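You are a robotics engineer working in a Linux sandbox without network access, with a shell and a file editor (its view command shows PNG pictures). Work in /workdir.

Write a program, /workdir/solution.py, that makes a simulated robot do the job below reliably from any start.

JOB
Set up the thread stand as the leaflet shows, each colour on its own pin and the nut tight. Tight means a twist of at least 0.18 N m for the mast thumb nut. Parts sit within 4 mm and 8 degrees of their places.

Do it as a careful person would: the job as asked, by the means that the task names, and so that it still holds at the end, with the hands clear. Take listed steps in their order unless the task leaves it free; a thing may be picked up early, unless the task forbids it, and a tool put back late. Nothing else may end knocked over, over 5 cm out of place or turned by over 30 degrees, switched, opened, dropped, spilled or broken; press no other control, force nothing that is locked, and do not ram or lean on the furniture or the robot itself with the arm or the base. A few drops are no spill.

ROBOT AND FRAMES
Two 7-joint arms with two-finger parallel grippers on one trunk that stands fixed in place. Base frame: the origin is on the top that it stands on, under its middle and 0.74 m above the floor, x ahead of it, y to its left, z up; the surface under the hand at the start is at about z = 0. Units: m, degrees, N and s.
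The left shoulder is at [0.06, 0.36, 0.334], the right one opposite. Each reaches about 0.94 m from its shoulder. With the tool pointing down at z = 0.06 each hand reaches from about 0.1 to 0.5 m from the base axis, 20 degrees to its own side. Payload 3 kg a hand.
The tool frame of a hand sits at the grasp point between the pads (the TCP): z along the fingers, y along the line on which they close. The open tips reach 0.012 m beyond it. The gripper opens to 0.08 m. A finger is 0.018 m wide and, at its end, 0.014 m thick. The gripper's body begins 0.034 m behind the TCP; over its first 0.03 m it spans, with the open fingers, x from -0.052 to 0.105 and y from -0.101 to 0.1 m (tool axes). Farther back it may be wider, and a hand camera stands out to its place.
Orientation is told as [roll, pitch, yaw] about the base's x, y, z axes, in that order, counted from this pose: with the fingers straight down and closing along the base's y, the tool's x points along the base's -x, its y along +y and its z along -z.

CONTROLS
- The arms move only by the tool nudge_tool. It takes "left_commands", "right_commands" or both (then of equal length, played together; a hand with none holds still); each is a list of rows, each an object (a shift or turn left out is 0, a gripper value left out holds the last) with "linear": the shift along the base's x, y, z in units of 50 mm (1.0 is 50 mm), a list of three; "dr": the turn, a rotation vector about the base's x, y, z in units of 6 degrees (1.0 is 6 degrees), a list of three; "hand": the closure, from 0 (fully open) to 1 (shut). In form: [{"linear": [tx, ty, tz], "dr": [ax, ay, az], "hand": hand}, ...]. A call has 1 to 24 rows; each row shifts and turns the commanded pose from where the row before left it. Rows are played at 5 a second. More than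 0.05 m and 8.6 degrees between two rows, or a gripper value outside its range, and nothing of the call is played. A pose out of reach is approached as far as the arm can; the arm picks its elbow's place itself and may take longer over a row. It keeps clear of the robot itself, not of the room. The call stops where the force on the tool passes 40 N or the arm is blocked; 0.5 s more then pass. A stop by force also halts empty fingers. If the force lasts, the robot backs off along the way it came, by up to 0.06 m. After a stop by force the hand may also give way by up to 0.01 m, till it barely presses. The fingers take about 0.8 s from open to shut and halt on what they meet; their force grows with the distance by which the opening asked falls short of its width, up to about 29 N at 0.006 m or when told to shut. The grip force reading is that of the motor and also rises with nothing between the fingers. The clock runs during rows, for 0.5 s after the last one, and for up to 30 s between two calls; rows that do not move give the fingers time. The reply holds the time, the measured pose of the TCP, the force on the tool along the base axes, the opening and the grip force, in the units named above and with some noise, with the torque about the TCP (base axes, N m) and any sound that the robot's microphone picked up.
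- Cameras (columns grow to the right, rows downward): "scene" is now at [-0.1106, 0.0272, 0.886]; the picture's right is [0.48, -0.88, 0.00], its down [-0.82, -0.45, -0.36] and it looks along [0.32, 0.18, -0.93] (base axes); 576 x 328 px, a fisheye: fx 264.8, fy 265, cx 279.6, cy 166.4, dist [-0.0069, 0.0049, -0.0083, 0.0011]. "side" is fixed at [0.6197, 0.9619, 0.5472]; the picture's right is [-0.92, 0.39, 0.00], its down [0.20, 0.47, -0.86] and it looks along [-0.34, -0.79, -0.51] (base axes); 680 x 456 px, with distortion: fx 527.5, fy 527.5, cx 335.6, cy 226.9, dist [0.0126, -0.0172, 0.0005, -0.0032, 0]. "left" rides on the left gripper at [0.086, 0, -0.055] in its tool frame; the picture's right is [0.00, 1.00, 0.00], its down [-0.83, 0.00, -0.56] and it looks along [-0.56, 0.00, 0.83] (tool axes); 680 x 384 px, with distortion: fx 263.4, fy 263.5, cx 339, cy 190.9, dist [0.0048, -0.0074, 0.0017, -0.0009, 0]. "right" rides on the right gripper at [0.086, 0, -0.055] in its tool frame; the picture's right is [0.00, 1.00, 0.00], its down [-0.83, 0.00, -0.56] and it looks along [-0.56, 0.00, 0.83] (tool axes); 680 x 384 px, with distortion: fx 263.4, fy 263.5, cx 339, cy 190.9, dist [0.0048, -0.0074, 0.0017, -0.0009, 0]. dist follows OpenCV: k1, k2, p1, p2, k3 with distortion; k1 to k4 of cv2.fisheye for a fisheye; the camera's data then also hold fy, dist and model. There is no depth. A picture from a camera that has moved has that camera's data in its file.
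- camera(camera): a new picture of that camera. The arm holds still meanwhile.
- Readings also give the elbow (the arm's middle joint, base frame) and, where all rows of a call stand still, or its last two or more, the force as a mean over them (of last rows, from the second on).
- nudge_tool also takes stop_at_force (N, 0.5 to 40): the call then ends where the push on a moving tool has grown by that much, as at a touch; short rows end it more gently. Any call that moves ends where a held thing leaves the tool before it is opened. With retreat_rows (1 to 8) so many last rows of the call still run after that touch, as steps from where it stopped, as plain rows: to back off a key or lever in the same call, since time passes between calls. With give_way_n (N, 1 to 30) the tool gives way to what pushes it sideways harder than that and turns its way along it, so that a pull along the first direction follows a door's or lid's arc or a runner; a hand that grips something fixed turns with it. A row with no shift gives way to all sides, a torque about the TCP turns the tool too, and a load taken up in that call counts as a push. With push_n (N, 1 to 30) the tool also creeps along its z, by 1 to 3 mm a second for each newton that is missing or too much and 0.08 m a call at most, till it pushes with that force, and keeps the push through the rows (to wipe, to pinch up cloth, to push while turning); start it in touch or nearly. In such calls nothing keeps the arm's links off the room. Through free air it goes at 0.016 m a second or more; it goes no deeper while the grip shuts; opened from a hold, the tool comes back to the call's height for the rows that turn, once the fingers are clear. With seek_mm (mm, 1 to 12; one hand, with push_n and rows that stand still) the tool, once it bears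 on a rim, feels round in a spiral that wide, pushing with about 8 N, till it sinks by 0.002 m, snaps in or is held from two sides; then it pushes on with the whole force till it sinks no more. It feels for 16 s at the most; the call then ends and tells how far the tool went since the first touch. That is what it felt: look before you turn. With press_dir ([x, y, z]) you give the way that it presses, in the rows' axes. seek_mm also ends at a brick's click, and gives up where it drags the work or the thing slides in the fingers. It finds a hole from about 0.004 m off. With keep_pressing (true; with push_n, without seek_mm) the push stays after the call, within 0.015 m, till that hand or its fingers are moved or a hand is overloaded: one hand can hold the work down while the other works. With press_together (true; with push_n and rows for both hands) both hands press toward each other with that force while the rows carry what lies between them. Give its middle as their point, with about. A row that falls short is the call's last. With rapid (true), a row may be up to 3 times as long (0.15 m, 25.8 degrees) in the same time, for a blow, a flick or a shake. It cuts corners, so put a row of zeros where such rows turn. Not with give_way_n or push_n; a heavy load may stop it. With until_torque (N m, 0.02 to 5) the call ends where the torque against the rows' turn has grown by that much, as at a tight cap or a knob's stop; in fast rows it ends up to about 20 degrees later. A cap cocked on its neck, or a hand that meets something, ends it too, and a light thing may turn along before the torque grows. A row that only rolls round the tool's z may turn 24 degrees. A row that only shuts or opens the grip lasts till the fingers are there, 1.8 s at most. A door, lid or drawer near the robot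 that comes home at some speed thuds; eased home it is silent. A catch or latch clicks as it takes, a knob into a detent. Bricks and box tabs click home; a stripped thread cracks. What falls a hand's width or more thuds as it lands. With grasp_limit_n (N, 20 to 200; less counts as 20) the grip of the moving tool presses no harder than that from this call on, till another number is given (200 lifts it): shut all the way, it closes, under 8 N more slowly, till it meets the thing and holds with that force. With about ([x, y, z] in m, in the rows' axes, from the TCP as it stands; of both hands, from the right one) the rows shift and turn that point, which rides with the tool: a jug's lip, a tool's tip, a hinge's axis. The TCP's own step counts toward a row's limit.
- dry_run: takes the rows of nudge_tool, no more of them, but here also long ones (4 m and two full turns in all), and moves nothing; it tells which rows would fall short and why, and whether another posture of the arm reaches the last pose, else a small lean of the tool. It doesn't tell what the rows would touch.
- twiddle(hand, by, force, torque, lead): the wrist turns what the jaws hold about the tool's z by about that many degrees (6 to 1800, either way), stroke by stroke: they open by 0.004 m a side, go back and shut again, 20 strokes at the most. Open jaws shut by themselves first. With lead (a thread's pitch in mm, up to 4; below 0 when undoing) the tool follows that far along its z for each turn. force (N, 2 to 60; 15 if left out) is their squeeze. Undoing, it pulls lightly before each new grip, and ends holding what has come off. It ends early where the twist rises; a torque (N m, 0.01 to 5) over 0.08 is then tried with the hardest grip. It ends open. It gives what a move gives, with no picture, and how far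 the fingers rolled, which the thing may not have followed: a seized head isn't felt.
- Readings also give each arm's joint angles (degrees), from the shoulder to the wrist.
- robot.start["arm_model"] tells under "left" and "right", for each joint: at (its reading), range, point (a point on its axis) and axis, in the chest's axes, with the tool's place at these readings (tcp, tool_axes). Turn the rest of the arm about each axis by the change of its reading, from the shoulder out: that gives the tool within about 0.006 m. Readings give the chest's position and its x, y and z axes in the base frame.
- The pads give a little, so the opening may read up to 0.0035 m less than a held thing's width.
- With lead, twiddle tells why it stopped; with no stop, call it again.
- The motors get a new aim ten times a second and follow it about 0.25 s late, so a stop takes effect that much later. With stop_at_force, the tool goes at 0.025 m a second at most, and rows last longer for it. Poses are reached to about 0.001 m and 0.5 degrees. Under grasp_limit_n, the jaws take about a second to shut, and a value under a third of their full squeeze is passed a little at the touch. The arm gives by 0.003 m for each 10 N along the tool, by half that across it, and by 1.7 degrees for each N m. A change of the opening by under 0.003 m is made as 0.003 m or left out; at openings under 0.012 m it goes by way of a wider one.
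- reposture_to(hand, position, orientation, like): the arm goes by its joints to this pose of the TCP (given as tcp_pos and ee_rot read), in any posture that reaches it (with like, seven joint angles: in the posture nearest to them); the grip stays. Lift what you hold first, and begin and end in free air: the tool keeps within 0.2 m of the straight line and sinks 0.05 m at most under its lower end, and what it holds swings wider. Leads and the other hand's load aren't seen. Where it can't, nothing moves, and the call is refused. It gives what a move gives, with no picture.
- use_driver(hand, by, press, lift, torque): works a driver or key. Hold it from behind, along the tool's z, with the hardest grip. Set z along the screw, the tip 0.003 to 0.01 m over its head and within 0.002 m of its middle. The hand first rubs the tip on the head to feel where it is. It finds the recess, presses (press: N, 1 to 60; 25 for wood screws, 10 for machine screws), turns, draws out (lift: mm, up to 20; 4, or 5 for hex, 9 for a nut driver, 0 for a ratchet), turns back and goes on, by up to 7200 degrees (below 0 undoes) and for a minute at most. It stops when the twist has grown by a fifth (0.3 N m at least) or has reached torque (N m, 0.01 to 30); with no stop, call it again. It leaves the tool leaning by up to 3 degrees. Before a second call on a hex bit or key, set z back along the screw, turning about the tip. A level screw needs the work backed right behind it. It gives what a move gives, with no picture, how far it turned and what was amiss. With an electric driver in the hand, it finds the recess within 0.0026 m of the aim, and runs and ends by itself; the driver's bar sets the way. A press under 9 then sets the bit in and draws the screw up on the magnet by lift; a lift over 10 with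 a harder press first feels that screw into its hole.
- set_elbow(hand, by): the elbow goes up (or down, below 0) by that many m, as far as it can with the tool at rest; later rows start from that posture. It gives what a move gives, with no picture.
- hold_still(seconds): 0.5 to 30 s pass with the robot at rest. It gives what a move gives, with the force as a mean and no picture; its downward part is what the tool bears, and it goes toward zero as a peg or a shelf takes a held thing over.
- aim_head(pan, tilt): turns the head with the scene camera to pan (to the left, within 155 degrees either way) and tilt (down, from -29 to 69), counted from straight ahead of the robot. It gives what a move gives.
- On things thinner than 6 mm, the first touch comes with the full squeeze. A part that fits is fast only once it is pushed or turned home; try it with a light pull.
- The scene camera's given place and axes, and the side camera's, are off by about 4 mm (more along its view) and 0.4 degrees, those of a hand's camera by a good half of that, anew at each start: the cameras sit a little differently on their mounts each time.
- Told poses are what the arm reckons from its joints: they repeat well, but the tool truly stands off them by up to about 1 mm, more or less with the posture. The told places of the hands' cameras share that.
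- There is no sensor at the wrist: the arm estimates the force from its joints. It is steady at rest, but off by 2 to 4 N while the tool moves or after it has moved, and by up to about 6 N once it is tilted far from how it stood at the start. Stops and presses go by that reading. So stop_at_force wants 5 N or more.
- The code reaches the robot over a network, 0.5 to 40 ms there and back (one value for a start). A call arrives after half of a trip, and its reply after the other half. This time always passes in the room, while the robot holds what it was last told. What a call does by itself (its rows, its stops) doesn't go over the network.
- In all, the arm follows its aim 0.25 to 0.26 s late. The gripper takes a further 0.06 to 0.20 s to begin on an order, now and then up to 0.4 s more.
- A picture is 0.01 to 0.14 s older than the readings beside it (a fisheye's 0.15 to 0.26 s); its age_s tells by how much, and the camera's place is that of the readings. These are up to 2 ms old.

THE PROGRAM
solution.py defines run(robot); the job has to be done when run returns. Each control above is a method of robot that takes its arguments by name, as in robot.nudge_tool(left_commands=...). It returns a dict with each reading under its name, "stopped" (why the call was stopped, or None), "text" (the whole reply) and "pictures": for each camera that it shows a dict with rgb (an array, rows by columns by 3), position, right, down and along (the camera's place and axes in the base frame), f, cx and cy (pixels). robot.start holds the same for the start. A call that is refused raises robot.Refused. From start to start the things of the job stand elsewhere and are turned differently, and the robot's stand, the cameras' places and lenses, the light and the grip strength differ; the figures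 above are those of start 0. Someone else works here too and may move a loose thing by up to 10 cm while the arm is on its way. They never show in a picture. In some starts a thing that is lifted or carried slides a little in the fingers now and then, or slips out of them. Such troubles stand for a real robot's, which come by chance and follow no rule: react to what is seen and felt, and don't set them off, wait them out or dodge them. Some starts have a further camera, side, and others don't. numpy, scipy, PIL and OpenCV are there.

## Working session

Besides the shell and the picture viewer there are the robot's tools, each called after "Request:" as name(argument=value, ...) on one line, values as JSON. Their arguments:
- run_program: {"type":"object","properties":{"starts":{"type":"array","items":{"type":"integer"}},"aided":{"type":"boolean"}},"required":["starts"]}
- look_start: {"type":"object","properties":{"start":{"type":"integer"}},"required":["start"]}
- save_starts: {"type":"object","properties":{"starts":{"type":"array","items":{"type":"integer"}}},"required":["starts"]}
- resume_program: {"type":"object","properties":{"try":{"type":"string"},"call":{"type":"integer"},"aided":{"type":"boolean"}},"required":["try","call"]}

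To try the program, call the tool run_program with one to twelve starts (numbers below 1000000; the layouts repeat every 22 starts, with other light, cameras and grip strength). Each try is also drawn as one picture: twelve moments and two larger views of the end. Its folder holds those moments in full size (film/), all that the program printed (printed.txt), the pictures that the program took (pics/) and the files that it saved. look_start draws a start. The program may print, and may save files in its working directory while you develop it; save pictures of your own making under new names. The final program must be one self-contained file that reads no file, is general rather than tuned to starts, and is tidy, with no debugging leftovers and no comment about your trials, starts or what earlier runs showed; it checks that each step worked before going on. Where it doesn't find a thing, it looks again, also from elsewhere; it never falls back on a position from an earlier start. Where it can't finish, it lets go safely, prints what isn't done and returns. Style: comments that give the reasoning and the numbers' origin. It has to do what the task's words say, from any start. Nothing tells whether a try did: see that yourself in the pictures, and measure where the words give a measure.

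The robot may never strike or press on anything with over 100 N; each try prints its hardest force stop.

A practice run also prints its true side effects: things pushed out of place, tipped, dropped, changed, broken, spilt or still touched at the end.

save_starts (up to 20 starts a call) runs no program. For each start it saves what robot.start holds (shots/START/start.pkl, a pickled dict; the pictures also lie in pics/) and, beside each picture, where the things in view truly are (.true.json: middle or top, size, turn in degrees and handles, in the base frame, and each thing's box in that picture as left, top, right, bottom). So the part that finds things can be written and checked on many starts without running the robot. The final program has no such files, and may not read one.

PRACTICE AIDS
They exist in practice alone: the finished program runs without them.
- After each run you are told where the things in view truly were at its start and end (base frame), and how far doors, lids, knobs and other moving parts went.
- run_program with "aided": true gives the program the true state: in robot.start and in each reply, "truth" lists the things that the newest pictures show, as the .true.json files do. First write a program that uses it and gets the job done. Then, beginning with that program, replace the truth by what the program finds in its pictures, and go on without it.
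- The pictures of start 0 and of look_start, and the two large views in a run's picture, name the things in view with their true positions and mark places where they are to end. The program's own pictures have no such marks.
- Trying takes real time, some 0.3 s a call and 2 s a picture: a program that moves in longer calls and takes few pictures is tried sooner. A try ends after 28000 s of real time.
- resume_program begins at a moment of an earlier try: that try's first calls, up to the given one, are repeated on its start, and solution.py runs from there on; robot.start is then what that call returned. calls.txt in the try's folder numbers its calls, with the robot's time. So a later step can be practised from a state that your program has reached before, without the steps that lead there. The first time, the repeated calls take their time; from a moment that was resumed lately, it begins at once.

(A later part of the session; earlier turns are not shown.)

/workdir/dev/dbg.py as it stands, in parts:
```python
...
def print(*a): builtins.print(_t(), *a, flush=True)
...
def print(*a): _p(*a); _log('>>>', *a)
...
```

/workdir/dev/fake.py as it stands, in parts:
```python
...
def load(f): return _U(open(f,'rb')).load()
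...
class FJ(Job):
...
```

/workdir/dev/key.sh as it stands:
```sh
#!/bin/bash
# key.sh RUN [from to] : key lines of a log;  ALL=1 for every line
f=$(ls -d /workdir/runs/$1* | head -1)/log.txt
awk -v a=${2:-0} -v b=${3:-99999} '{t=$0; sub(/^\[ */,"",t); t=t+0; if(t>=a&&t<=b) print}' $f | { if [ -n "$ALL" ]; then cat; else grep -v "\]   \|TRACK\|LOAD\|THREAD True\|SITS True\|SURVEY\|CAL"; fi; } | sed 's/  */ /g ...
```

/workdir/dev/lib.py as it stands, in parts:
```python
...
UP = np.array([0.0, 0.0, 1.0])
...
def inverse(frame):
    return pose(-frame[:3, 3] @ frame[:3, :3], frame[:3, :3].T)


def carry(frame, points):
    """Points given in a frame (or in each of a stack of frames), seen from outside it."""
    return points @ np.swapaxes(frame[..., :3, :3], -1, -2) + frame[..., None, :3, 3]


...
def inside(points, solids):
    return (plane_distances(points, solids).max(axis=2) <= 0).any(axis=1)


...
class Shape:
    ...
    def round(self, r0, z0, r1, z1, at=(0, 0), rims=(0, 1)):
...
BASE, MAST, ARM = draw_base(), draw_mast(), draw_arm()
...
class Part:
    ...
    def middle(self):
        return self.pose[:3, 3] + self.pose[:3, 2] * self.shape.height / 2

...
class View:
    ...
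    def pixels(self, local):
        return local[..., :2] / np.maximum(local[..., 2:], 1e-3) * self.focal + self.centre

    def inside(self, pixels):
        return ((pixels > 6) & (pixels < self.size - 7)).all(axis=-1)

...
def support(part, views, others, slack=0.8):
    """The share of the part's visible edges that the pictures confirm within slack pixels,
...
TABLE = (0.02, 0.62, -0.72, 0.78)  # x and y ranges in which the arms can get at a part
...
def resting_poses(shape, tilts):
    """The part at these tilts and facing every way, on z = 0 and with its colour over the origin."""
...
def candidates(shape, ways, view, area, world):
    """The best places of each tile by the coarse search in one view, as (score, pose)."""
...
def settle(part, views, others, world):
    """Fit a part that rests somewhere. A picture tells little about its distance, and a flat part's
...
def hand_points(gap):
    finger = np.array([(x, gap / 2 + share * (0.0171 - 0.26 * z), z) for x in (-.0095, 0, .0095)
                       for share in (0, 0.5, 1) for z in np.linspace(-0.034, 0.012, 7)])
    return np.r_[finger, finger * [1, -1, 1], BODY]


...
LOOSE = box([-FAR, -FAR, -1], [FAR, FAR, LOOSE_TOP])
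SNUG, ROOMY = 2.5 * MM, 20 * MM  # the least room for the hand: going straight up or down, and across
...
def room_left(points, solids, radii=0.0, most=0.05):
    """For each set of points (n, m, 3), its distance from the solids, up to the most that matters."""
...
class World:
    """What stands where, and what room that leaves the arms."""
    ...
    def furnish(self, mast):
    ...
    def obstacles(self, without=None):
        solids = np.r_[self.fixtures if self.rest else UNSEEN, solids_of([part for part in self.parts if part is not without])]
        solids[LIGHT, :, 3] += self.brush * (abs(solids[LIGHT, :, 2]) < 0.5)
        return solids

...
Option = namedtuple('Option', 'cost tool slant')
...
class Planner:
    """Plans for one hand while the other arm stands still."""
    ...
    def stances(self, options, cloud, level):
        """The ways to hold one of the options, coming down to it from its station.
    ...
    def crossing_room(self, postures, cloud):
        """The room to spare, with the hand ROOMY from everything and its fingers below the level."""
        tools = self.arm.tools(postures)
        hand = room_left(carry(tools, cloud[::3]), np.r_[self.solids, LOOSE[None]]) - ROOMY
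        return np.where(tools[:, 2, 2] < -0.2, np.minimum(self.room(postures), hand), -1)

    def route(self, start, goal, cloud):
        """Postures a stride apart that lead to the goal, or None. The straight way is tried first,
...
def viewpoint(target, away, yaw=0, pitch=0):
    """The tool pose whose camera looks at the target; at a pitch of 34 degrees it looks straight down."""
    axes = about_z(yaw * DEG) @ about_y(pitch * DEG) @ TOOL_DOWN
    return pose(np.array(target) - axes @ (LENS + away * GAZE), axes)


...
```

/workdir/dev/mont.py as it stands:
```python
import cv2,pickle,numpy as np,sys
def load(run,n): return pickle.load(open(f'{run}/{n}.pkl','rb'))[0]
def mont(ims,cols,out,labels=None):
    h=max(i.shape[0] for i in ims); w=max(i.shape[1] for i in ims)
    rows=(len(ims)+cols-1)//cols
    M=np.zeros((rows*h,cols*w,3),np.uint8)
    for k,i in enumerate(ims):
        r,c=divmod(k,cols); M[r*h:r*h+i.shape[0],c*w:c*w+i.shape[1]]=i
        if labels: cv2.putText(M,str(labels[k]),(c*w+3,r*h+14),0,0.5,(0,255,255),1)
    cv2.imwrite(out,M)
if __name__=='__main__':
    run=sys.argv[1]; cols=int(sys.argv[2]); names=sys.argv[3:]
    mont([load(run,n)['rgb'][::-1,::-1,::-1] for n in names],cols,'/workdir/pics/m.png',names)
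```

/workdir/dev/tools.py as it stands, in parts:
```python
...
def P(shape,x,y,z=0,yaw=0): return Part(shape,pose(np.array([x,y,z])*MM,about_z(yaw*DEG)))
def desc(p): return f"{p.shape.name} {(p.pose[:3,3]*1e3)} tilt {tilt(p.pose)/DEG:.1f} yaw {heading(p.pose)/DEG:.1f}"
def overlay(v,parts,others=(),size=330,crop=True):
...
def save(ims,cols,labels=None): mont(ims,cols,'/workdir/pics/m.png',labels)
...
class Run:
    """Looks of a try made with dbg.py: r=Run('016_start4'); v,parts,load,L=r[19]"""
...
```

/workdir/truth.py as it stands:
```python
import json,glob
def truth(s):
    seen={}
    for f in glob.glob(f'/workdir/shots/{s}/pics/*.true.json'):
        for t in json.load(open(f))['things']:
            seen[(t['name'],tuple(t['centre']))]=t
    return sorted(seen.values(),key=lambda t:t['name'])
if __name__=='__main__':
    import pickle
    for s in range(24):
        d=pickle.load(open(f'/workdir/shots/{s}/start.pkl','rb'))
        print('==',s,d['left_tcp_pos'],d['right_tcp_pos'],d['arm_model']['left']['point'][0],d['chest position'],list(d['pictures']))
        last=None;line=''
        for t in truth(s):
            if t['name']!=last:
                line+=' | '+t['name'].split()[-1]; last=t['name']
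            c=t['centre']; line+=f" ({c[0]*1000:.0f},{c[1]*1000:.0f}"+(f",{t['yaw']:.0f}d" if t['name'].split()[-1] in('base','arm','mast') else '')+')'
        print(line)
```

```bash
cd /workdir/dev; grep -n "upper guide" ../runs/030_start74/log.txt | head -2; awk -F'[][ ]+' '$2>735 && $2<945' ../runs/030_start74/log.txt | grep -v "  repos\|  look" | cut -c1-260
```

```text
609:[ 871.6  133 c450 p91] PLAN left guide arm [319.5 261.   15.8] tilt 0.0 yaw -0.0 s0.93 -> upper guide arm cost 6.9
642:[ 920.5  134 c476 p95] >>> The upper guide arm has met the rim of its seat.
[ 736.3  127 c378 p78]   nudge l 3.1s [263.1 119.7 100.5] [  0.    0.  -60.1] F[ 1.3 -0.6  0.2] gap 60.4 stop_at_force=7 
[ 737.6  127 c379 p78]   nudge l 1.3s [262.9 119.6 100.5] [  0.1   0.  -60.1] F[ 1.2 -0.9  0.5] gap 47.3  
[ 741.0  127 c380 p78]   nudge l 3.4s [262.3 119.5 159.6] [  0.    0.  -60.1] F[ 1.9 -1.3 -1.9] gap 47.3 stop_at_force=20 
[ 741.0  127 c380 p78] TOOK cone [262.  119.6  68.1] tilt 0.1 yaw -0.2 s0.82 gap 47.3 lean 0
[ 742.9  127 c381 p78]   nudge l 1.9s [262.5 119.  250. ] [  0.    0.1 -60.1] F[ 0.7 -0.5 -2.7] gap 47.3  
[ 750.0  127 c385 p78]   nudge l 2.2s [ 437.6 -196.2  239.8] [  0.4  -0.2 -80.6] F[ 0.2 -2.  -2.3] gap 47.3 stop_at_force=7 
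[ 750.0  127 c386 p79] LOAD 79 0.83 hold [-0.3 -0.6 91.2] [ 0.3 -0.4  0. ] moved [-0.5  0.  -0.3] ERR [0.1 0.9 0.6] tt 0 ty -111.0
[ 750.0  127 c386 p79] TRACK [79] base [ 351.9 -143.8    0.8] tilt 0.1 yaw -0.6 s0.82 ERR [-0.1  1.2  0.8] tt 0 ty -91.0 | 
[ 752.2  127 c387 p79]   nudge l 2.2s [ 409.3 -202.   238.7] [  0.1   0.2 -80.6] F[ 2.1  0.3 -1.2] gap 47.3 stop_at_force=7 
[ 753.4  127 c388 p79]   nudge l 1.2s [ 409.3 -203.5  238.8] [  0.1   0.2 -80.6] F[ 1.3  0.4 -1.9] gap 47.3 stop_at_force=7 
[ 756.1  127 c389 p79]   nudge l 2.7s [ 408.4 -202.8  193.4] [  0.5   0.5 -80.6] F[ 0.4 -1.9 -1.4] gap 47.3 stop_at_force=7 
[ 756.1  127 c390 p80] LOAD 80 0.85 hold [-0.  -0.9 91.2] [ 0.3 -0.  -0. ] moved [ 0.4  0.  -0.4] ERR [-0.2  2.3  0.2] tt 1 ty -111.0
[ 756.1  127 c390 p80] TRACK [79, 80] base [ 351.9 -143.6    0.7] tilt 0.2 yaw -0.7 s0.76 ERR [-0.1  1.4  0.7] tt 0 ty -91.0 | 
[ 757.7  127 c391 p80]   nudge l 1.6s [ 409.7 -202.7  185.2] [  0.5  -0.2 -80.6] F[ 1.4 -0.9 -0.9] gap 47.3 stop_at_force=7 
[ 759.6  127 c392 p80]   nudge l 1.9s [ 409.3 -202.6  176.8] [  0.5  -0.2 -80.6] F[ 1.2 -1.4  0. ] gap 47.3 stop_at_force=7 
[ 763.8  127 c393 p80]   nudge l 4.2s [ 409.6 -203.2  116. ] [  0.4  -0.2 -80.6] F[ 0.7 -0.7  4. ] gap 47.3 stop_at_force=7 
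[ 763.8  127 c393 p80] THREAD True height 0.2 entry 66
[ 765.7  127 c394 p80]   nudge l 1.9s [ 409.5 -203.2  116. ] [  0.4  -0.3 -80.6] F[ 1.1 -1.   1.2] gap 60.2  
[ 768.7  127 c395 p80]   nudge l 3.0s [ 409.9 -202.6  164.9] [  0.4  -0.3 -80.6] F[ 0.6 -0.4 -0.5] gap 60.2 stop_at_force=12 
[ 768.7  127 c396 p81] TRACK [81] base [ 352.  -143.4    0.7] tilt 0.2 yaw -0.9 s0.69 ERR [-0.   1.6  0.7] tt 0 ty -91.0 | 
[ 768.7  127 c396 p81] SITS True [81] cone [ 409.1 -202.3   24.8] tilt 0.2 yaw -0.9 s0.87 off [ 0.5 -0.2 -0.2] ERR [-0.9  3.   0.8] tt 0 ty -111.0
[ 768.7  129 c396 p81] PLAN left guide arm [319.6 211.1  15.9] tilt 0.0 yaw -0.1 s0.91 -> lower guide arm cost 4.4
[ 771.7  129 c397 p81]   nudge l 3.0s [ 409.9 -202.6  164.9] [  0.4  -0.3 -80.6] F[ 0.6 -0.3 -0.5] gap 31.4  
[ 773.0  129 c398 p81]   nudge l 1.3s [ 409.9 -202.5  180. ] [  0.4  -0.2 -80.6] F[ 0.8 -1.1 -1. ] gap 31.4  
[ 784.8  129 c403 p82]   nudge l 5.7s [319.4 210.6  46.7] [  -0.2  -10.3 -180. ] F[-0.1 -0.1  0.8] gap 31.4 stop_at_force=7 
[ 786.7  129 c405 p83]   nudge l 1.9s [319.4 211.1  23.1] [  0.1  -9.9 180. ] F[-0.1 -1.  -0.5] gap 31.4 stop_at_force=7 
[ 788.2  129 c406 p83]   nudge l 1.5s [319.6 211.1  23.9] [  0.1  -9.9 180. ] F[ 0.1 -1.  -0.5] gap 19.6  
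[ 794.7  129 c407 p83]   nudge l 6.5s [319.8 211.  160.9] [  0.1  -9.9 180. ] F[ 0.2 -0.5 -1.4] gap 19.6 stop_at_force=20 
[ 794.7  129 c407 p83] TOOK guide arm [319.5 211.  152.5] tilt 0.1 yaw 0.1 s0.90 gap 19.6 lean 10
[ 802.3  129 c411 p83]   nudge l 2.9s [ 331.3 -163.6  269.7] [  0.3  -9.5 134. ] F[-0.4 -0.9 -0.8] gap 19.6 stop_at_force=7 
[ 802.3  129 c412 p84] LOAD 84 0.89 hold [0.4 0.1 8.2] [-0.1 -0.2  0.1] moved [-0.2  0.1 -0.1] ERR [-0.1  0.6  0.6] tt 0 ty -46.0
[ 802.3  129 c412 p84] TRACK [84] base [ 352.  -143.4    0.7] tilt 0.2 yaw -0.9 s0.00 ERR [-0.   1.6  0.7] tt 0 ty -91.0 | mast [ 351.2 -144.7   14.7] tilt 0.3 yaw 44.4 s0.85ERR [-0.3  0.6  0.7] tt 0 ty -46.0
[ 804.6  129 c413 p84]   nudge l 2.3s [ 352.3 -142.   270.6] [  0.3 -10.  134. ] F[ 0.  -2.2 -0.5] gap 19.6 stop_at_force=7 
[ 805.7  129 c414 p84]   nudge l 1.1s [ 352.6 -145.   270.4] [  0.3  -9.5 134. ] F[ 0.6 -1.2 -0.7] gap 19.6 stop_at_force=7 
[ 807.3  129 c415 p84]   nudge l 1.6s [ 352.6 -143.8  255.4] [  0.3  -9.5 134.5] F[ 1.  -1.1  0.3] gap 19.6 stop_at_force=7 
[ 807.3  129 c416 p85] LOAD 85 0.89 hold [-0.1 -0.3  8.4] [-0.1 -0.2  0. ] moved [ 0.3 -0.2 -0. ] ERR [-0.2  0.3  0.1] tt 0 ty -45.0
[ 807.3  129 c416 p85] TRACK [84, 85] base [ 352.  -143.4    0.7] tilt 0.2 yaw -0.9 s0.00 ERR [-0.   1.6  0.7] tt 0 ty -91.0 | mast [ 351.2 -145.1   14.8] tilt 0.4 yaw 44.5 s0.85ERR [-0.3  0.4  0.8] tt 0 ty -46.0
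[ 809.1  129 c417 p85]   nudge l 1.8s [ 352.  -144.3  246.2] [  0.3  -9.5 134.5] F[ 0.  -1.8 -0.4] gap 19.6 stop_at_force=7 
[ 811.1  129 c418 p85]   nudge l 2.0s [ 351.7 -144.1  237.9] [  0.3  -9.5 134.5] F[-0.5 -1.5 -0.7] gap 19.6 stop_at_force=7 
[ 813.6  129 c419 p85]   nudge l 2.5s [ 351.8 -144.5  208.4] [  0.3  -9.5 134.5] F[ 0.7 -0.6 -1.1] gap 19.6 stop_at_force=7 
[ 813.6  129 c419 p85] THREAD True height 9.2 entry 44
[ 815.1  129 c420 p85]   nudge l 1.5s [ 351.6 -144.6  208.2] [  0.6  -9.5 134.4] F[ 1.  -0.6 -1.2] gap 30.6  
[ 818.1  129 c421 p85]   nudge l 3.0s [ 351.9 -143.8  258.9] [  0.6  -9.5 134.4] F[-0.7 -0.3 -1.7] gap 30.6 stop_at_force=12 
[ 818.1  129 c422 p86] TRACK [86] base [ 352.  -143.4    0.7] tilt 0.2 yaw -0.9 s0.87 ERR [-0.   1.6  0.7] tt 0 ty -91.0 | mast [ 350.8 -145.8   15.6] tilt 0.7 yaw 43.7 s0.93ERR [ 0.1 -0.2  1.6] tt 0 ty -46.0
[ 818.1  129 c422 p86] SITS True [86] guide arm [ 352.9 -144.9  191.6] tilt 0.7 yaw 133.7 s0.96 off [ 1.5 -0.2 -1.1] ERR [0.9 0.1 1.7] tt 0 ty -46.0
[ 818.1  132 c422 p86] PLAN right spacer [ 350.5 -412.6    8.6] tilt 0.0 yaw 0.1 s0.83 -> spacer cost 4.3
[ 821.6  132 c423 p86]   nudge l 3.5s [ 351.8 -143.9  274.6] [  0.6  -9.5 134.4] F[-0.4 -1.7 -1.9] gap 30.6  
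[ 828.8  132 c427 p86]   nudge r 1.3s [ 380.2 -499.   299.4] [ 0.2  0.  -0.1] F[-0.9  1.3 -1.5] gap 34.6  
[ 840.6  132 c431 p87]   nudge r 5.5s [ 350.3 -412.3   51.4] [  -0.3   -9.9 -179.9] F[-0.6  1.5  1. ] gap 34.6 stop_at_force=7 
[ 842.7  132 c433 p88]   nudge r 2.1s [ 350.1 -413.7   23.4] [  0.4 -10.  180. ] F[ 0.4  0.6 -0.2] gap 34.6 stop_at_force=7 
[ 844.0  132 c434 p88]   nudge r 1.3s [ 350.1 -413.6   23.4] [   0.4  -10.  -179.5] F[0.7 1.2 0.2] gap 21.9  
[ 850.5  132 c435 p88]   nudge r 6.5s [ 351.1 -412.6  160.6] [   0.4  -10.  -179.6] F[ 0.3 -0.2 -1.4] gap 21.9 stop_at_force=20 
[ 850.5  132 c435 p88] TOOK spacer [ 351.3 -412.6  145.4] tilt 0.0 yaw 0.0 s0.79 gap 21.9 lean 10
[ 851.9  132 c436 p88]   nudge r 1.4s [ 350.9 -412.3  176.2] [   0.4  -10.  -179.5] F[-0.4 -0.6 -0.8] gap 21.9  
[ 856.9  132 c439 p88]   nudge r 2.1s [ 374.  -166.7  272.7] [   0.2  -10.6 -135.7] F[-1.1  0.4 -0.7] gap 21.9 stop_at_force=7 
[ 856.9  132 c440 p89] LOAD 89 0.83 hold [-0.1  0.8 14.7] [-0.1  0.5  0.1] moved [-0.1  0.8 -0.4] 
[ 856.9  132 c440 p89] TRACK [89] base [ 352.3 -145.     0.7] tilt 0.0 yaw -0.7 s0.74 ERR [0.3 0.  0.7] tt 0 ty -91.0 | mast [ 353.5 -144.8   14.8] tilt 0.2 yaw 44.2 s0.93ERR [1.2 0.4 0.8] tt 0 ty -46.0
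[ 859.2  132 c441 p89]   nudge r 2.3s [ 352.9 -144.6  272.8] [   0.2  -10.6 -135.7] F[ 0.6 -0.7 -0.5] gap 21.9 stop_at_force=7 
[ 860.4  132 c442 p89]   nudge r 1.2s [ 351.7 -143.8  272.6] [   0.1  -10.6 -135.2] F[ 1.5 -1.2 -0.9] gap 21.9 stop_at_force=7 
[ 861.7  132 c443 p89]   nudge r 1.3s [ 352.5 -144.2  261.9] [   0.6  -10.6 -135.3] F[-0.6 -0.8  0.3] gap 21.9 stop_at_force=7 
[ 861.7  132 c444 p90] LOAD 90 0.76 hold [-0.2  0.8 14.8] [-0.3  0.4  0.2] moved [-0.   0.9 -0.4] 
[ 861.7  132 c444 p90] TRACK [89, 90] base [ 352.3 -144.9    0.2] tilt 0.1 yaw -0.9 s0.72 ERR [0.3 0.1 0.2] tt 0 ty -91.0 | mast [ 354.  -143.7   14.2] tilt 0.5 yaw 44.1 s0.93ERR [1.3 0.7 0.2] tt 0 ty -46.0
[ 863.6  132 c445 p90]   nudge r 1.9s [ 351.4 -144.5  251.9] [   0.    -9.7 -135.7] F[ 0.7  0.6 -1.6] gap 21.9 stop_at_force=7 
[ 865.4  132 c446 p90]   nudge r 1.8s [ 351.4 -144.3  243.6] [   0.    -9.7 -135.7] F[ 0.3 -1.4  0.3] gap 21.9 stop_at_force=7 
[ 867.7  132 c447 p90]   nudge r 2.3s [ 351.6 -144.2  216.1] [   0.    -9.7 -135.7] F[ 0.3  0.9 -1.2] gap 21.9 stop_at_force=7 
[ 867.7  132 c447 p90] THREAD True height 5.2 entry 38
[ 869.0  132 c448 p90]   nudge r 1.3s [ 351.6 -144.2  216. ] [   0.    -9.7 -135.7] F[ 0.3  0.9 -1.1] gap 34.8  
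[ 871.6  132 c449 p90]   nudge r 2.6s [ 351.7 -144.2  257.7] [   0.    -9.7 -135.7] F[-0.3 -1.3 -1.5] gap 34.8 stop_at_force=12 
[ 871.6  132 c450 p91] TRACK [91] base [ 352.5 -144.8    0.5] tilt 0.1 yaw -0.9 s0.72 ERR [0.5 0.2 0.5] tt 0 ty -91.0 | mast [ 354.5 -143.3   14.4] tilt 0.7 yaw 44.0 s0.93ERR [1.6 0.8 0.4] tt 0 ty -46.0
[ 871.6  132 c450 p91] SITS True [91] spacer [ 353.  -144.8  196.4] tilt 0.7 yaw 44.0 s0.89 off [ 0.  -0.   0.4] 
[ 871.6  133 c450 p91] PLAN left guide arm [319.5 261.   15.8] tilt 0.0 yaw -0.0 s0.93 -> upper guide arm cost 6.9
[ 873.9  134 c451 p91]   nudge r 2.3s [ 351.4 -144.5  273.5] [   0.    -9.7 -135.7] F[ 1.2 -1.2 -2. ] gap 34.8  
[ 890.7  134 c458 p92]   nudge l 5.6s [318.3 261.1  46.7] [  -0.2   -9.9 -179.9] F[ 1.2 -0.6  0.6] gap 30.6 stop_at_force=7 
[ 892.6  134 c460 p93]   nudge l 1.9s [319.6 260.4  23.4] [   0.2  -10.2 -179.9] F[ 0.3 -1.7  0.1] gap 30.6 stop_at_force=7 
[ 894.0  134 c461 p93]   nudge l 1.4s [319.7 260.4  23.5] [   0.2  -10.2 -179.9] F[ 0.2 -2.   0.7] gap 19.6  
[ 900.3  134 c462 p93]   nudge l 6.3s [319.5 260.6 160.2] [   0.2  -10.2 -179.9] F[ 1.4 -0.2 -1.7] gap 19.6 stop_at_force=20 
[ 900.3  134 c462 p93] TOOK guide arm [319.1 260.6 152.3] tilt 0.2 yaw 0.1 s0.91 gap 19.6 lean 10
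[ 907.2  134 c466 p93]   nudge l 2.2s [ 373.8 -166.   269.7] [   0.1   -9.4 -135.7] F[ 0.8 -0.9 -0.3] gap 19.6 stop_at_force=7 
[ 907.2  134 c467 p94] LOAD 94 0.89 hold [-0.3 -0.2  8.2] [-0.1 -0.2  0. ] moved [ 0.7 -0.2  0.2] ERR [-0.1  0.4 -0.4] tt 1 ty 44.0
[ 907.2  134 c467 p94] TRACK [94] base [ 352.5 -144.8    0.5] tilt 0.1 yaw -0.9 s0.00 ERR [0.5 0.2 0.5] tt 0 ty -91.0 | mast [ 354.3 -141.6   14.2] tilt 0.8 yaw 44.2 s0.93ERR [1.3 2.2 0.2] tt 0 ty -46.0
[ 909.4  134 c468 p94]   nudge l 2.2s [ 353.5 -145.7  269.8] [   0.1   -9.4 -136.2] F[ 0.6 -0.9 -1.5] gap 19.6 stop_at_force=7 
[ 910.6  134 c469 p94]   nudge l 1.2s [ 352.  -144.6  269.8] [   0.    -8.9 -136.2] F[ 0.9 -1.1 -1.1] gap 19.6 stop_at_force=7 
[ 912.1  134 c470 p94]   nudge l 1.5s [ 351.9 -144.2  254.5] [   0.    -8.9 -135.7] F[-0.6 -1.6  0.3] gap 19.6 stop_at_force=7 
[ 912.1  134 c471 p95] LOAD 95 0.89 hold [-0.2 -0.2  8. ] [-0.1 -0.2 -0. ] moved [ 0.5 -0.2  0. ] ERR [-0.1  1.1 -0.4] tt 1 ty 44.0
[ 912.1  134 c471 p95] TRACK [94, 95] base [ 352.5 -144.8    0.5] tilt 0.1 yaw -0.9 s0.00 ERR [0.5 0.2 0.5] tt 0 ty -91.0 | mast [ 354.3 -141.7   14.1] tilt 0.9 yaw 44.2 s0.93ERR [1.1 2.1 0. ] tt 0 ty -46.0
[ 914.0  134 c472 p95]   nudge l 1.9s [ 351.9 -145.1  244.6] [   0.    -8.9 -135.7] F[ 0.2 -2.1 -1.5] gap 19.6 stop_at_force=7 
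[ 915.7  134 c473 p95]   nudge l 1.7s [ 352.2 -145.5  237.5] [   0.    -8.9 -135.7] F[ 0.1 -1.6 -1.6] gap 19.6 stop_at_force=7 
[ 917.4  134 c474 p95]   nudge l 1.7s [ 352.8 -146.1  226.7] [   0.    -8.8 -135.7] F[-0.1 -0.9  0.2] gap 19.6 stop_at_force=7 stopped in row 6 (left hand): the force on the tool changed by as much
[ 919.1  134 c475 p95]   hold_ l 1.7s [ 352.7 -146.1  226.8] [   0.    -8.8 -135.7] F[-0.1 -1.  -0.2] gap 19.6 seconds=1.2 
[ 920.5  134 c476 p95]   nudge l 1.4s [ 352.6 -145.9  226.5] [   0.1   -8.8 -135.7] F[-0.6 -1.   3.2] gap 19.6 stop_at_force=12 give_way_n=3 
[ 920.5  134 c476 p95] THREAD False height 4.5 entry 20
[ 920.5  134 c476 p95] >>> The upper guide arm has met the rim of its seat.
[ 922.5  134 c477 p95]   nudge l 2.0s [ 351.8 -144.7  251.6] [   0.    -8.9 -135.7] F[ 1.  -2.1 -2. ] gap 19.6 stop_at_force=7 
[ 923.7  134 c478 p95]   nudge l 1.2s [ 351.7 -144.6  253.6] [   0.    -8.9 -135.7] F[ 1.  -2.1 -1.9] gap 19.6 stop_at_force=7 
[ 923.7  134 c479 p96] LOAD 96 0.90 hold [-0.3 -0.4  7.7] [-0.1 -0.2 -0. ] moved [ 0.5 -0.4 -0.2] ERR [ 0.6  0.9 -0. ] tt 1 ty 44.0
[ 923.7  134 c479 p96] TRACK [94, 96] base [ 352.5 -144.8    0.5] tilt 0.1 yaw -0.9 s0.00 ERR [0.5 0.2 0.5] tt 0 ty -91.0 | mast [ 354.3 -141.8   14.2] tilt 0.8 yaw 44.2 s0.93ERR [1.2 2.1 0.2] tt 0 ty -46.0
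[ 925.5  134 c480 p96]   nudge l 1.8s [ 353.3 -142.7  245.3] [   0.    -9.3 -135.7] F[ 0.9 -0.8  0.2] gap 19.6 stop_at_force=7 
[ 927.5  134 c481 p96]   nudge l 2.0s [ 353.5 -142.9  237. ] [   0.    -9.3 -135.7] F[ 0.7 -0.9 -0.9] gap 19.6 stop_at_force=7 
[ 929.1  134 c482 p96]   nudge l 1.6s [ 353.7 -143.5  227. ] [   0.    -9.3 -135.8] F[ 0.2  0.  -0.9] gap 19.6 stop_at_force=7 stopped in row 6 (left hand): the force on the tool changed by as much
[ 930.8  134 c483 p96]   hold_ l 1.7s [ 353.8 -143.5  227.4] [   0.    -9.3 -135.7] F[ 0.2 -0.1 -0.9] gap 19.6 seconds=1.2 
[ 932.2  134 c484 p96]   nudge l 1.4s [ 353.4 -143.8  226.2] [   0.1   -9.3 -135.8] F[ 0.4 -0.9  2.9] gap 19.6 stop_at_force=12 give_way_n=3 
[ 932.2  134 c484 p96] THREAD False height 4.2 entry 20
[ 932.2  134 c484 p96] >>> The upper guide arm has met the rim of its seat.
[ 934.2  134 c485 p96]   nudge l 2.0s [ 352.3 -144.5  251.8] [   0.    -8.8 -135.7] F[ 0.4 -0.1 -0.2] gap 19.6 stop_at_force=7 
[ 935.4  134 c486 p96]   nudge l 1.2s [ 351.6 -145.1  254.7] [   0.5   -9.3 -135.8] F[ 0.9 -0.2 -1.3] gap 19.6 stop_at_force=7 
[ 935.4  134 c487 p97] LOAD 97 0.85 hold [-0.5 -0.4  8.2] [-0.1 -0.3  0. ] moved [ 0.9 -0.4  0.2] ERR [ 0.8  0.6 -0.4] tt 1 ty 44.0
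[ 935.4  134 c487 p97] TRACK [94, 97] base [ 352.5 -144.8    0.5] tilt 0.1 yaw -0.9 s0.00 ERR [0.5 0.2 0.5] tt 0 ty -91.0 | mast [ 354.2 -141.9   14.1] tilt 0.8 yaw 44.2 s0.93ERR [1.1 2.1 0.1] tt 0 ty -46.0
[ 937.2  134 c488 p97]   nudge l 1.8s [ 350.2 -146.8  244.5] [   0.    -8.8 -135.7] F[ 1.5 -0.9 -0.4] gap 19.6 stop_at_force=7 
[ 939.0  134 c489 p97]   nudge l 1.8s [ 349.9 -146.8  237.5] [   0.    -8.8 -135.7] F[ 1.3 -1.   0.1] gap 19.6 stop_at_force=7 
[ 940.7  134 c490 p97]   nudge l 1.7s [ 350.3 -146.5  227.6] [   0.2   -8.8 -135.7] F[ 0.7  0.4 -0.4] gap 19.6 stop_at_force=7 stopped in row 6 (left hand): the force on the tool changed by as much
[ 942.4  134 c491 p97]   hold_ l 1.7s [ 350.4 -146.5  227.6] [   0.2   -8.8 -135.7] F[ 0.7  0.5 -0.7] gap 19.6 seconds=1.2 
[ 943.7  134 c492 p97]   nudge l 1.3s [ 350.5 -146.9  227.6] [   0.3   -8.8 -135.7] F[0.6 0.1 2.9] gap 19.6 stop_at_force=12 give_way_n=3 
[ 943.7  134 c492 p97] THREAD False height 5.4 entry 20
[ 943.7  134 c492 p97] >>> The upper guide arm has met the rim of its seat.
```

```bash
cd /workdir/dev; export OMP_NUM_THREADS=1; grep "SURVEY\|PLAN" ../runs/030_start73/log.txt | cut -c1-150 | head -19; cat > /tmp/a.py <<'EOF'
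from fake import *
import pickle
r=Run('030_start73');j=FJ(7);w=j.world
w.parts=r[14][1];w.furnish([p for p in w.parts if p.shape is MAST][0])
for p in w.parts: print(desc(p))
f=open(r.dir+'/postures.pkl','rb');Q=[]
try:
    while 1: Q.append(pickle.load(f))
except EOFError: pass
k=[i for i,q in enumerate(Q) if q[0]=='left' and i>25][0]
h,qr,ql,_,_=Q[k-1];print(h,np.degrees(qr).round(),np.degrees(ql).round())
pl=Planner(w,'left',qr);cloud=hand_points(.08);point=w.parts[0].middle
print('start room',pl.crossing_room(ql[None],cloud)*1e3)
for side in (1,-1):
    tools=[viewpoint(point,.25+more,side*yaw) for more in (0,.05,.1) for yaw in (60,80,40,20)]
    free=np.flatnonzero(room_left(carry(np.array(tools),cloud),np.r_[w.obstacles(),LOOSE[None]])>ROOMY)
    opts=[Option(.4*k,tools[i],UP) for k,i in enumerate(free)];st=pl.stances(opts,cloud,0);print(free,len(st))
    for c,i,q in st[:6]: print(round(c,1),i,np.degrees(q).round(),pl.crossing_room(q[None],cloud)*1e3,pl.route(ql,q,cloud) is not None)
EOF
PYTHONPATH=$PYTHONPATH:. python3 /tmp/a.py
```

```text
[ 124.9  187 c75 p24] SURVEY base [ 374.5 -146.2   -0.3] tilt 0.2 yaw 1.8 s0.77 
[ 124.9  187 c75 p24] SURVEY mast [222.1 517.8   6.4] tilt 0.2 yaw -0.0 s0.48 
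[ 124.9  187 c75 p24] SURVEY cone [128.1  21.6   1. ] tilt 0.1 yaw -0.0 s0.94 [ 24.2 105.7]
[ 124.9  187 c75 p24] SURVEY cone [135.6 149.1   1.9] tilt 0.0 yaw -0.2 s0.93 [74.3 70.4]
[ 124.9  187 c75 p24] SURVEY cone [347.6 117.1   7.1] tilt 0.0 yaw -0.2 s0.76 [103.3 100.6]
[ 124.9  187 c75 p24] SURVEY cone [445.8  96.8   6.4] tilt 0.0 yaw -0.1 s0.70 [23.6 53.9]
[ 124.9  187 c75 p24] SURVEY holder [ 409.6 -310.5    9. ] tilt 0.6 yaw -0.1 s0.97 
[ 124.9  187 c75 p24] SURVEY holder [ 413.8 -389.1    9.9] tilt 0.1 yaw -0.2 s0.91 
[ 124.9  187 c75 p24] SURVEY guide arm [310.  209.   13.4] tilt 1.6 yaw -0.0 s0.60 
[ 124.9  187 c75 p24] SURVEY pad [ 330.  -313.2    7.8] tilt 0.4 yaw -0.1 s0.98 
[ 124.9  187 c75 p24] SURVEY pad [ 155.  -463.3    4.1] tilt 0.1 yaw -0.2 s0.94 
[ 124.9  187 c75 p24] SURVEY pad [ 251.7 -310.5   11.5] tilt 1.7 yaw -0.0 s0.92 
[ 124.9  187 c75 p24] SURVEY pad [ 251.2 -399.5    8.2] tilt 10.4 yaw 0.1 s0.80 
[ 124.9  187 c75 p24] SURVEY nut [ 312.3 -389.9   10.6] tilt 2.5 yaw -0.0 s0.87 
[ 124.9  187 c75 p24] SURVEY spacer [ 212.7 -473.9   17.4] tilt 92.4 yaw -179.8 s0.63 
[ 124.9  198 c75 p24] PLAN left pad [ 330.  -313.2    7.8] tilt 0.4 yaw -0.1 s0.98 -> pad for black cost 7.3
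[ 157.7  216 c77 p24] PLAN left pad [ 330.  -313.2    7.8] tilt 0.4 yaw -0.1 s0.98 -> pad for black cost 7.5
[ 157.7  234 c77 p24] PLAN left pad [ 251.7 -310.5   11.5] tilt 1.7 yaw -0.0 s0.92 -> pad for black cost 7.9
[ 157.7  252 c77 p24] PLAN left pad [ 330.  -313.2    7.8] tilt 0.4 yaw -0.1 s0.98 -> pad for black cost 8.0
base [ 385.7 -147.4    3.9] tilt 0.2 yaw 1.7
mast [222.1 517.8   6.4] tilt 0.2 yaw -0.0
right [ 24. -47. -45. 154. -34.  67.   4.] [ 23. -34.   0. 156.   0.  58.  23.]
start room [-9.6]
[ 2  3  4  6  7  8 10 11] 30
0.2 0 [-90.  22.  30. 112. -14.  49. -93.] [25.1] False
0.2 0 [ -62.   20.   -0.  112.    0.   48. -102.] [25.1] False
0.4 1 [-62.  17.  -0. 117.   0.  46. -82.] [30.] False
0.4 0 [-107.   29.   48.  111.  -27.   52.  -85.] [25.1] False
0.6 1 [-92.  20.  31. 116. -13.  47. -73.] [29.6] False
0.6 1 [-33.  20. -31. 116.  13.  47. -91.] [29.6] False
[ 2  3  4  6  7  8 10 11] 16
0.2 0 [-59.  11.  -0. 126.   0.  43. -19.] [17.9] False
0.4 1 [-61.  12.  -0. 124.   0.  44. -41.] [21.4] False
0.8 0 [-91.  13.  33. 126. -10.  44. -12.] [13.6] False
0.8 0 [-27.  13. -33. 126.  10.  44. -26.] [13.6] False
0.9 1 [-92.  14.  32. 124. -11.  45. -33.] [16.8] False
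0.9 1 [-29.  14. -32. 124.  11.  45. -48.] [16.8] False
```

```bash
cd /workdir/dev; export OMP_NUM_THREADS=1; cat > /tmp/a.py <<'EOF'
from tools import *
r=Run('030_start73');w=World(pickle.load(open('/workdir/shots/7/start.pkl','rb')));w.parts=[r[13][1][0]]
vs=[r[n][0] for n in range(1,13)]
r.cams['right'].offset=r.L[13]['offset'].copy();r.cams['left'].offset=r.L[15]['offset'].copy()
print(r.cams['right'].offset*1e3)
ims=[];lab=[]
for v in vs[6:]:
    c=candidates(MAST,resting_poses(MAST,(0,)),v,TABLE,w)
    print(v.n,[(round(s,2),(f[:2,3]*1e3).round()) for s,f in c[:5]])
    p=P(MAST,483,-445,9);own=vs[6:]
    if v.inside(v.pixels(carry(inverse(v.pose),p.middle[None])))[0]:
        ims.append(overlay(v,[p],size=400));lab.append(str(v.n))
p=P(MAST,483,-445,9);print(settle(p,vs[6:],[],w),desc(p),[support(p,[v],[]) for v in vs[6:]])
for v in vs[6:]:
    if v.inside(v.pixels(carry(inverse(v.pose),p.middle[None])))[0]: ims.append(overlay(v,[p],size=400));lab.append(str(v.n)+' fit')
save(ims,4,lab)
EOF
PYTHONPATH=$PYTHONPATH:. python3 /tmp/a.py
```

```text
[ 0.4  4.  -4.5 -0.5  1.6  3.2]
7 [(np.float64(0.33), array([ 512., -450.])), (np.float64(0.32), array([ 260., -639.])), (np.float64(0.3), array([ 266., -675.])), (np.float64(0.28), array([ 266., -609.])), (np.float64(0.27), array([ 515., -450.]))]
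8 [(np.float64(0.39), array([ 224., -429.])), (np.float64(0.32), array([227., -15.])), (np.float64(0.31), array([227.,   6.])), (np.float64(0.3), array([ 224., -450.])), (np.float64(0.3), array([ 224., -282.]))]
9 [(np.float64(0.36), array([407., -33.])), (np.float64(0.34), array([227., 108.])), (np.float64(0.32), array([464., -36.])), (np.float64(0.31), array([227.,  87.])), (np.float64(0.3), array([227.,  42.]))]
10 [(np.float64(0.36), array([434., -33.])), (np.float64(0.3), array([410., -33.])), (np.float64(0.29), array([ 635., -174.])), (np.float64(0.27), array([617., -57.])), (np.float64(0.26), array([632.,  -6.]))]
11 [(np.float64(0.37), array([ 500., -465.])), (np.float64(0.33), array([ 578., -252.])), (np.float64(0.29), array([ 416., -258.])), (np.float64(0.28), array([ 458., -213.])), (np.float64(0.26), array([ 368., -252.]))]
12 [(np.float64(0.39), array([ 497., -450.])), (np.float64(0.36), array([ 497., -450.])), (np.float64(0.28), array([ 638., -360.])), (np.float64(0.27), array([ 602., -366.])), (np.float64(0.27), array([ 473., -447.]))]
(np.float64(0.5728247681512941), np.float64(2.9647245330203122)) mast [ 483.9 -447.6    9.7] tilt 0.1 yaw -0.0 [(np.float64(0.5810521163396278), np.float64(0.42574257425742573)), (0.0, 0.0), (np.float64(0.47866081012834905), np.float64(0.28125)), (np.float64(0.43155351860997543), np.float64(0.25773195876288657)), (np.float64(0.5066926001451548), np.float64(1.0)), (np.float64(0.5340050065740453), np.float64(1.0))]
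```

View /workdir/pics/m.png

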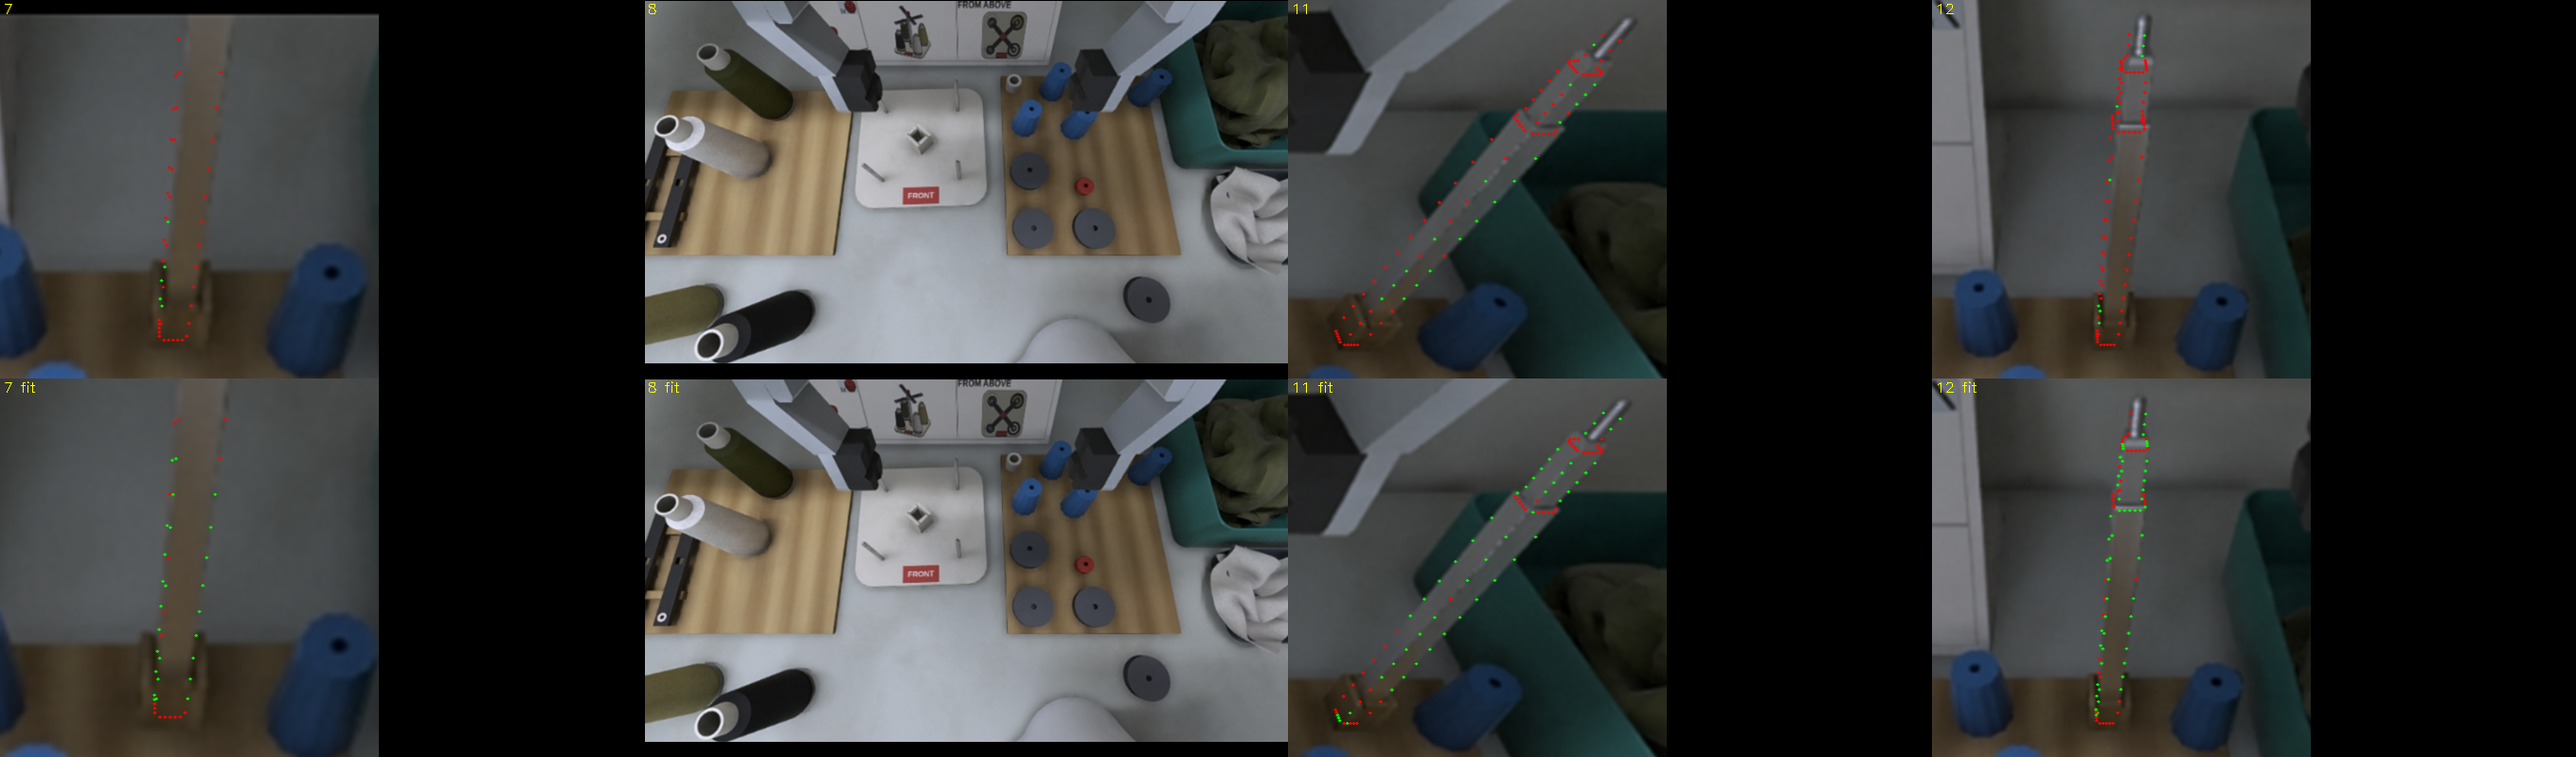

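```bash
cd /workdir/dev; grep "SURVEY\|CAL" ../runs/030_start76/log.txt | cut -c1-130 | sed 's/  */ /g' | grep -v "cone\|holder"; W=170 ./key.sh 030_start76 700 1430
```

```text
[ 42.9 3 c37 p12] CAL [ 0.1 -1.9 -2.2] [-1.1 -2.1 -1.7] base [265.2 -56.3 -0.6] tilt 0.3 yaw -90.1 s0.89
[ 42.9 3 c37 p12] CAL [-0. 2.5 0.9] [-0. -0.2 -0.9] base [272. -51. 1.] tilt 0.5 yaw -90.0 s0.89
[ 63.8 13 c45 p14] CAL [-2.5 -0.3 -0.9] [ 1.6 -0.2 -0.8] base [267.7 -53.5 1.5] tilt 0.5 yaw -90.1 s0.89
[ 78.6 14 c55 p16] CAL [ 1.3 -0.8 -1.4] [-2.4 -2. -1.6] base [267.1 -54.8 -0.7] tilt 0.3 yaw -90.2 s0.89
[ 139.2 217 c88 p28] SURVEY base [267.1 -54.8 -0.7] tilt 0.3 yaw -90.2 s0.89 
[ 139.2 217 c88 p28] SURVEY mast [ 488.6 -341.7 9.3] tilt 0.0 yaw -0.0 s0.52 
[ 139.2 217 c88 p28] SURVEY guide arm [320.3 310.6 13. ] tilt 0.0 yaw -0.1 s0.91 
[ 139.2 217 c88 p28] SURVEY guide arm [320.3 360.5 12.9] tilt 0.0 yaw -0.1 s0.88 
[ 139.2 217 c88 p28] SURVEY pad [ 253.3 -211. 8.8] tilt 0.0 yaw 0.0 s0.95 
[ 139.2 217 c88 p28] SURVEY pad [ 337. -253.1 8.8] tilt 0.0 yaw 0.1 s0.95 
[ 139.2 217 c88 p28] SURVEY pad [ 218.3 -296.2 8. ] tilt 0.0 yaw -0.0 s0.88 
[ 139.2 217 c88 p28] SURVEY pad [ 254.5 -387.2 8. ] tilt 0.1 yaw 0.4 s0.80 
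[ 139.2 217 c88 p28] SURVEY nut [ 504.6 -409.7 8. ] tilt 0.0 yaw 0.0 s0.65 
[ 139.2 217 c88 p28] SURVEY spacer [ 321.6 -402. 8. ] tilt 0.0 yaw -0.0 s0.75 
[ 710.5 287 c383 p94] TOOK cone [483.3 200.2 68.6] tilt 0.1 yaw 0.5 s0.75 gap 47.1 lean 0
[ 735.1 295 c398 p97] PLAN right cone [ 88.8 167.2 0. ] tilt 0.0 yaw -0.4 s0.89 -> black cost 6.8
[ 754.3 295 c406 p97] REFUSED reposture_to right it found no way there; nothing moved [ 88.8 167.3 160. ] q [ 56. 14. 30. 132. -11. 37. -5.] rooms [211. 10. 130. 13.]
[ 754.3 295 c406 p97] >>> Once more: the right arm finds no way there.
[ 754.3 302 c406 p97] PLAN right cone [ 88.8 167.2 0. ] tilt 0.0 yaw -0.4 s0.89 -> black cost 7.0
[ 763.0 302 c408 p97] REFUSED reposture_to right it found no way there; nothing moved [ 88.8 167.3 160. ] q [ 56. 14. 31. 131. -12. 37. -15.] rooms [211. 10. 130. 13.]
[ 763.0 302 c408 p97] >>> Once more: the right arm finds no way there.
[ 763.0 310 c408 p97] PLAN right cone [ 88.8 167.2 0. ] tilt 0.0 yaw -0.4 s0.89 -> black cost 7.2
[ 787.1 311 c417 p99] TOOK cone [ 88.5 167.2 70. ] tilt 0.3 yaw -3.5 s0.76 gap 46.9 lean 20
[ 815.7 315 c433 p102] PLAN left cone [257.5 240.6 6.8] tilt 0.2 yaw 0.6 s0.78 -> khaki cost 7.5
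[ 838.6 315 c445 p104] TOOK cone [255.8 241.3 70.8] tilt 0.2 yaw 0.7 s0.78 gap 48.2 lean 32
[ 868.3 317 c465 p108] PLAN left guide arm [320.3 310.6 13. ] tilt 0.0 yaw -0.1 s0.91 -> lower guide arm cost 5.4
[ 896.5 318 c478 p110] TOOK guide arm [320.9 309.9 153.1] tilt 0.0 yaw -0.0 s0.83 gap 19.4 lean 20
[ 917.8 320 c493 p113] PLAN right spacer [ 321.6 -402. 8. ] tilt 0.0 yaw -0.0 s0.75 -> spacer cost 7.1
[ 945.8 320 c507 p115] TOOK spacer [ 321.1 -401.9 146.1] tilt 0.0 yaw 0.1 s0.91 gap 21.6 lean 45
[ 966.6 321 c522 p117] THREAD False height 22.9 entry 38
[ 966.6 321 c522 p117] >>> The spacer has met the rim of its seat.
[ 979.1 321 c531 p118] THREAD False height 23.3 entry 38
[ 979.1 321 c531 p118] >>> The spacer has met the rim of its seat.
[ 987.3 321 c537 p119] THREAD False height 38.5 entry 38
[ 987.3 321 c537 p119] >>> The spacer has met the rim of its seat.
[ 999.4 321 c546 p120] THREAD False height 23.9 entry 38
[ 999.4 321 c546 p120] >>> The spacer has met the rim of its seat.
[1007.4 321 c552 p121] THREAD False height 39.2 entry 38
[1007.4 321 c552 p121] >>> The spacer has met the rim of its seat.
[1014.7 321 c558 p122] THREAD False height 39.8 entry 38
[1014.7 321 c558 p122] >>> The spacer has met the rim of its seat.
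[1030.4 322 c569 p124] PLAN left guide arm [320.3 360.5 12.9] tilt 0.0 yaw -0.1 s0.88 -> upper guide arm cost 7.6
[1056.8 323 c581 p126] TOOK guide arm [320.9 360.1 150.9] tilt 0.1 yaw -0.5 s0.83 gap 19.4 lean 20
[1083.5 323 c601 p130] SITS False [130] guide arm [269.7 -55.3 219.7] tilt 3.8 yaw -42.4 s0.60 off [2. 0.6 6.6] ERR [ 2.5 -0.2 5.8] tt 0 ty -43.0
[1097.0 325 c609 p132] PLAN right nut [ 504.6 -409.7 8. ] tilt 0.0 yaw 0.0 s0.65 -> STAGE cost 7.3
[1118.2 326 c621 p134] >>> Once more: a nut is not where it was.
[1139.4 329 c636 p137] PLAN right nut [ 504.2 -409.1 9.8] tilt 0.0 yaw 0.0 s0.67 -> STAGE cost 7.6
[1163.7 329 c644 p138] TOOK nut [ 505. -409. 146.1] tilt 0.0 yaw 0.0 s0.75 gap 24.4 lean 10
[1184.1 330 c653 p139] PLAN left nut [440.5 -22.2 1. ] tilt 0.0 yaw -60.2 s0.75 -> nut cost 3.5
[1213.1 330 c666 p141] TOOK nut [440. -21.8 144.5] tilt 0.0 yaw -60.3 s0.80 gap 25.1 lean 0
[1240.1 331 c682 p143] THREAD False height 23.4 entry 14
[1240.1 331 c682 p143] >>> The nut has met the rim of its seat.
[1421.9 331 c696 p145] >>> Once more: the guide arm is not where it was.
[1427.1 331 c700 p145] >>> The thread stand is set up, and its nut is tight.
[1427.1 331 c700 p145] >>> END
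```

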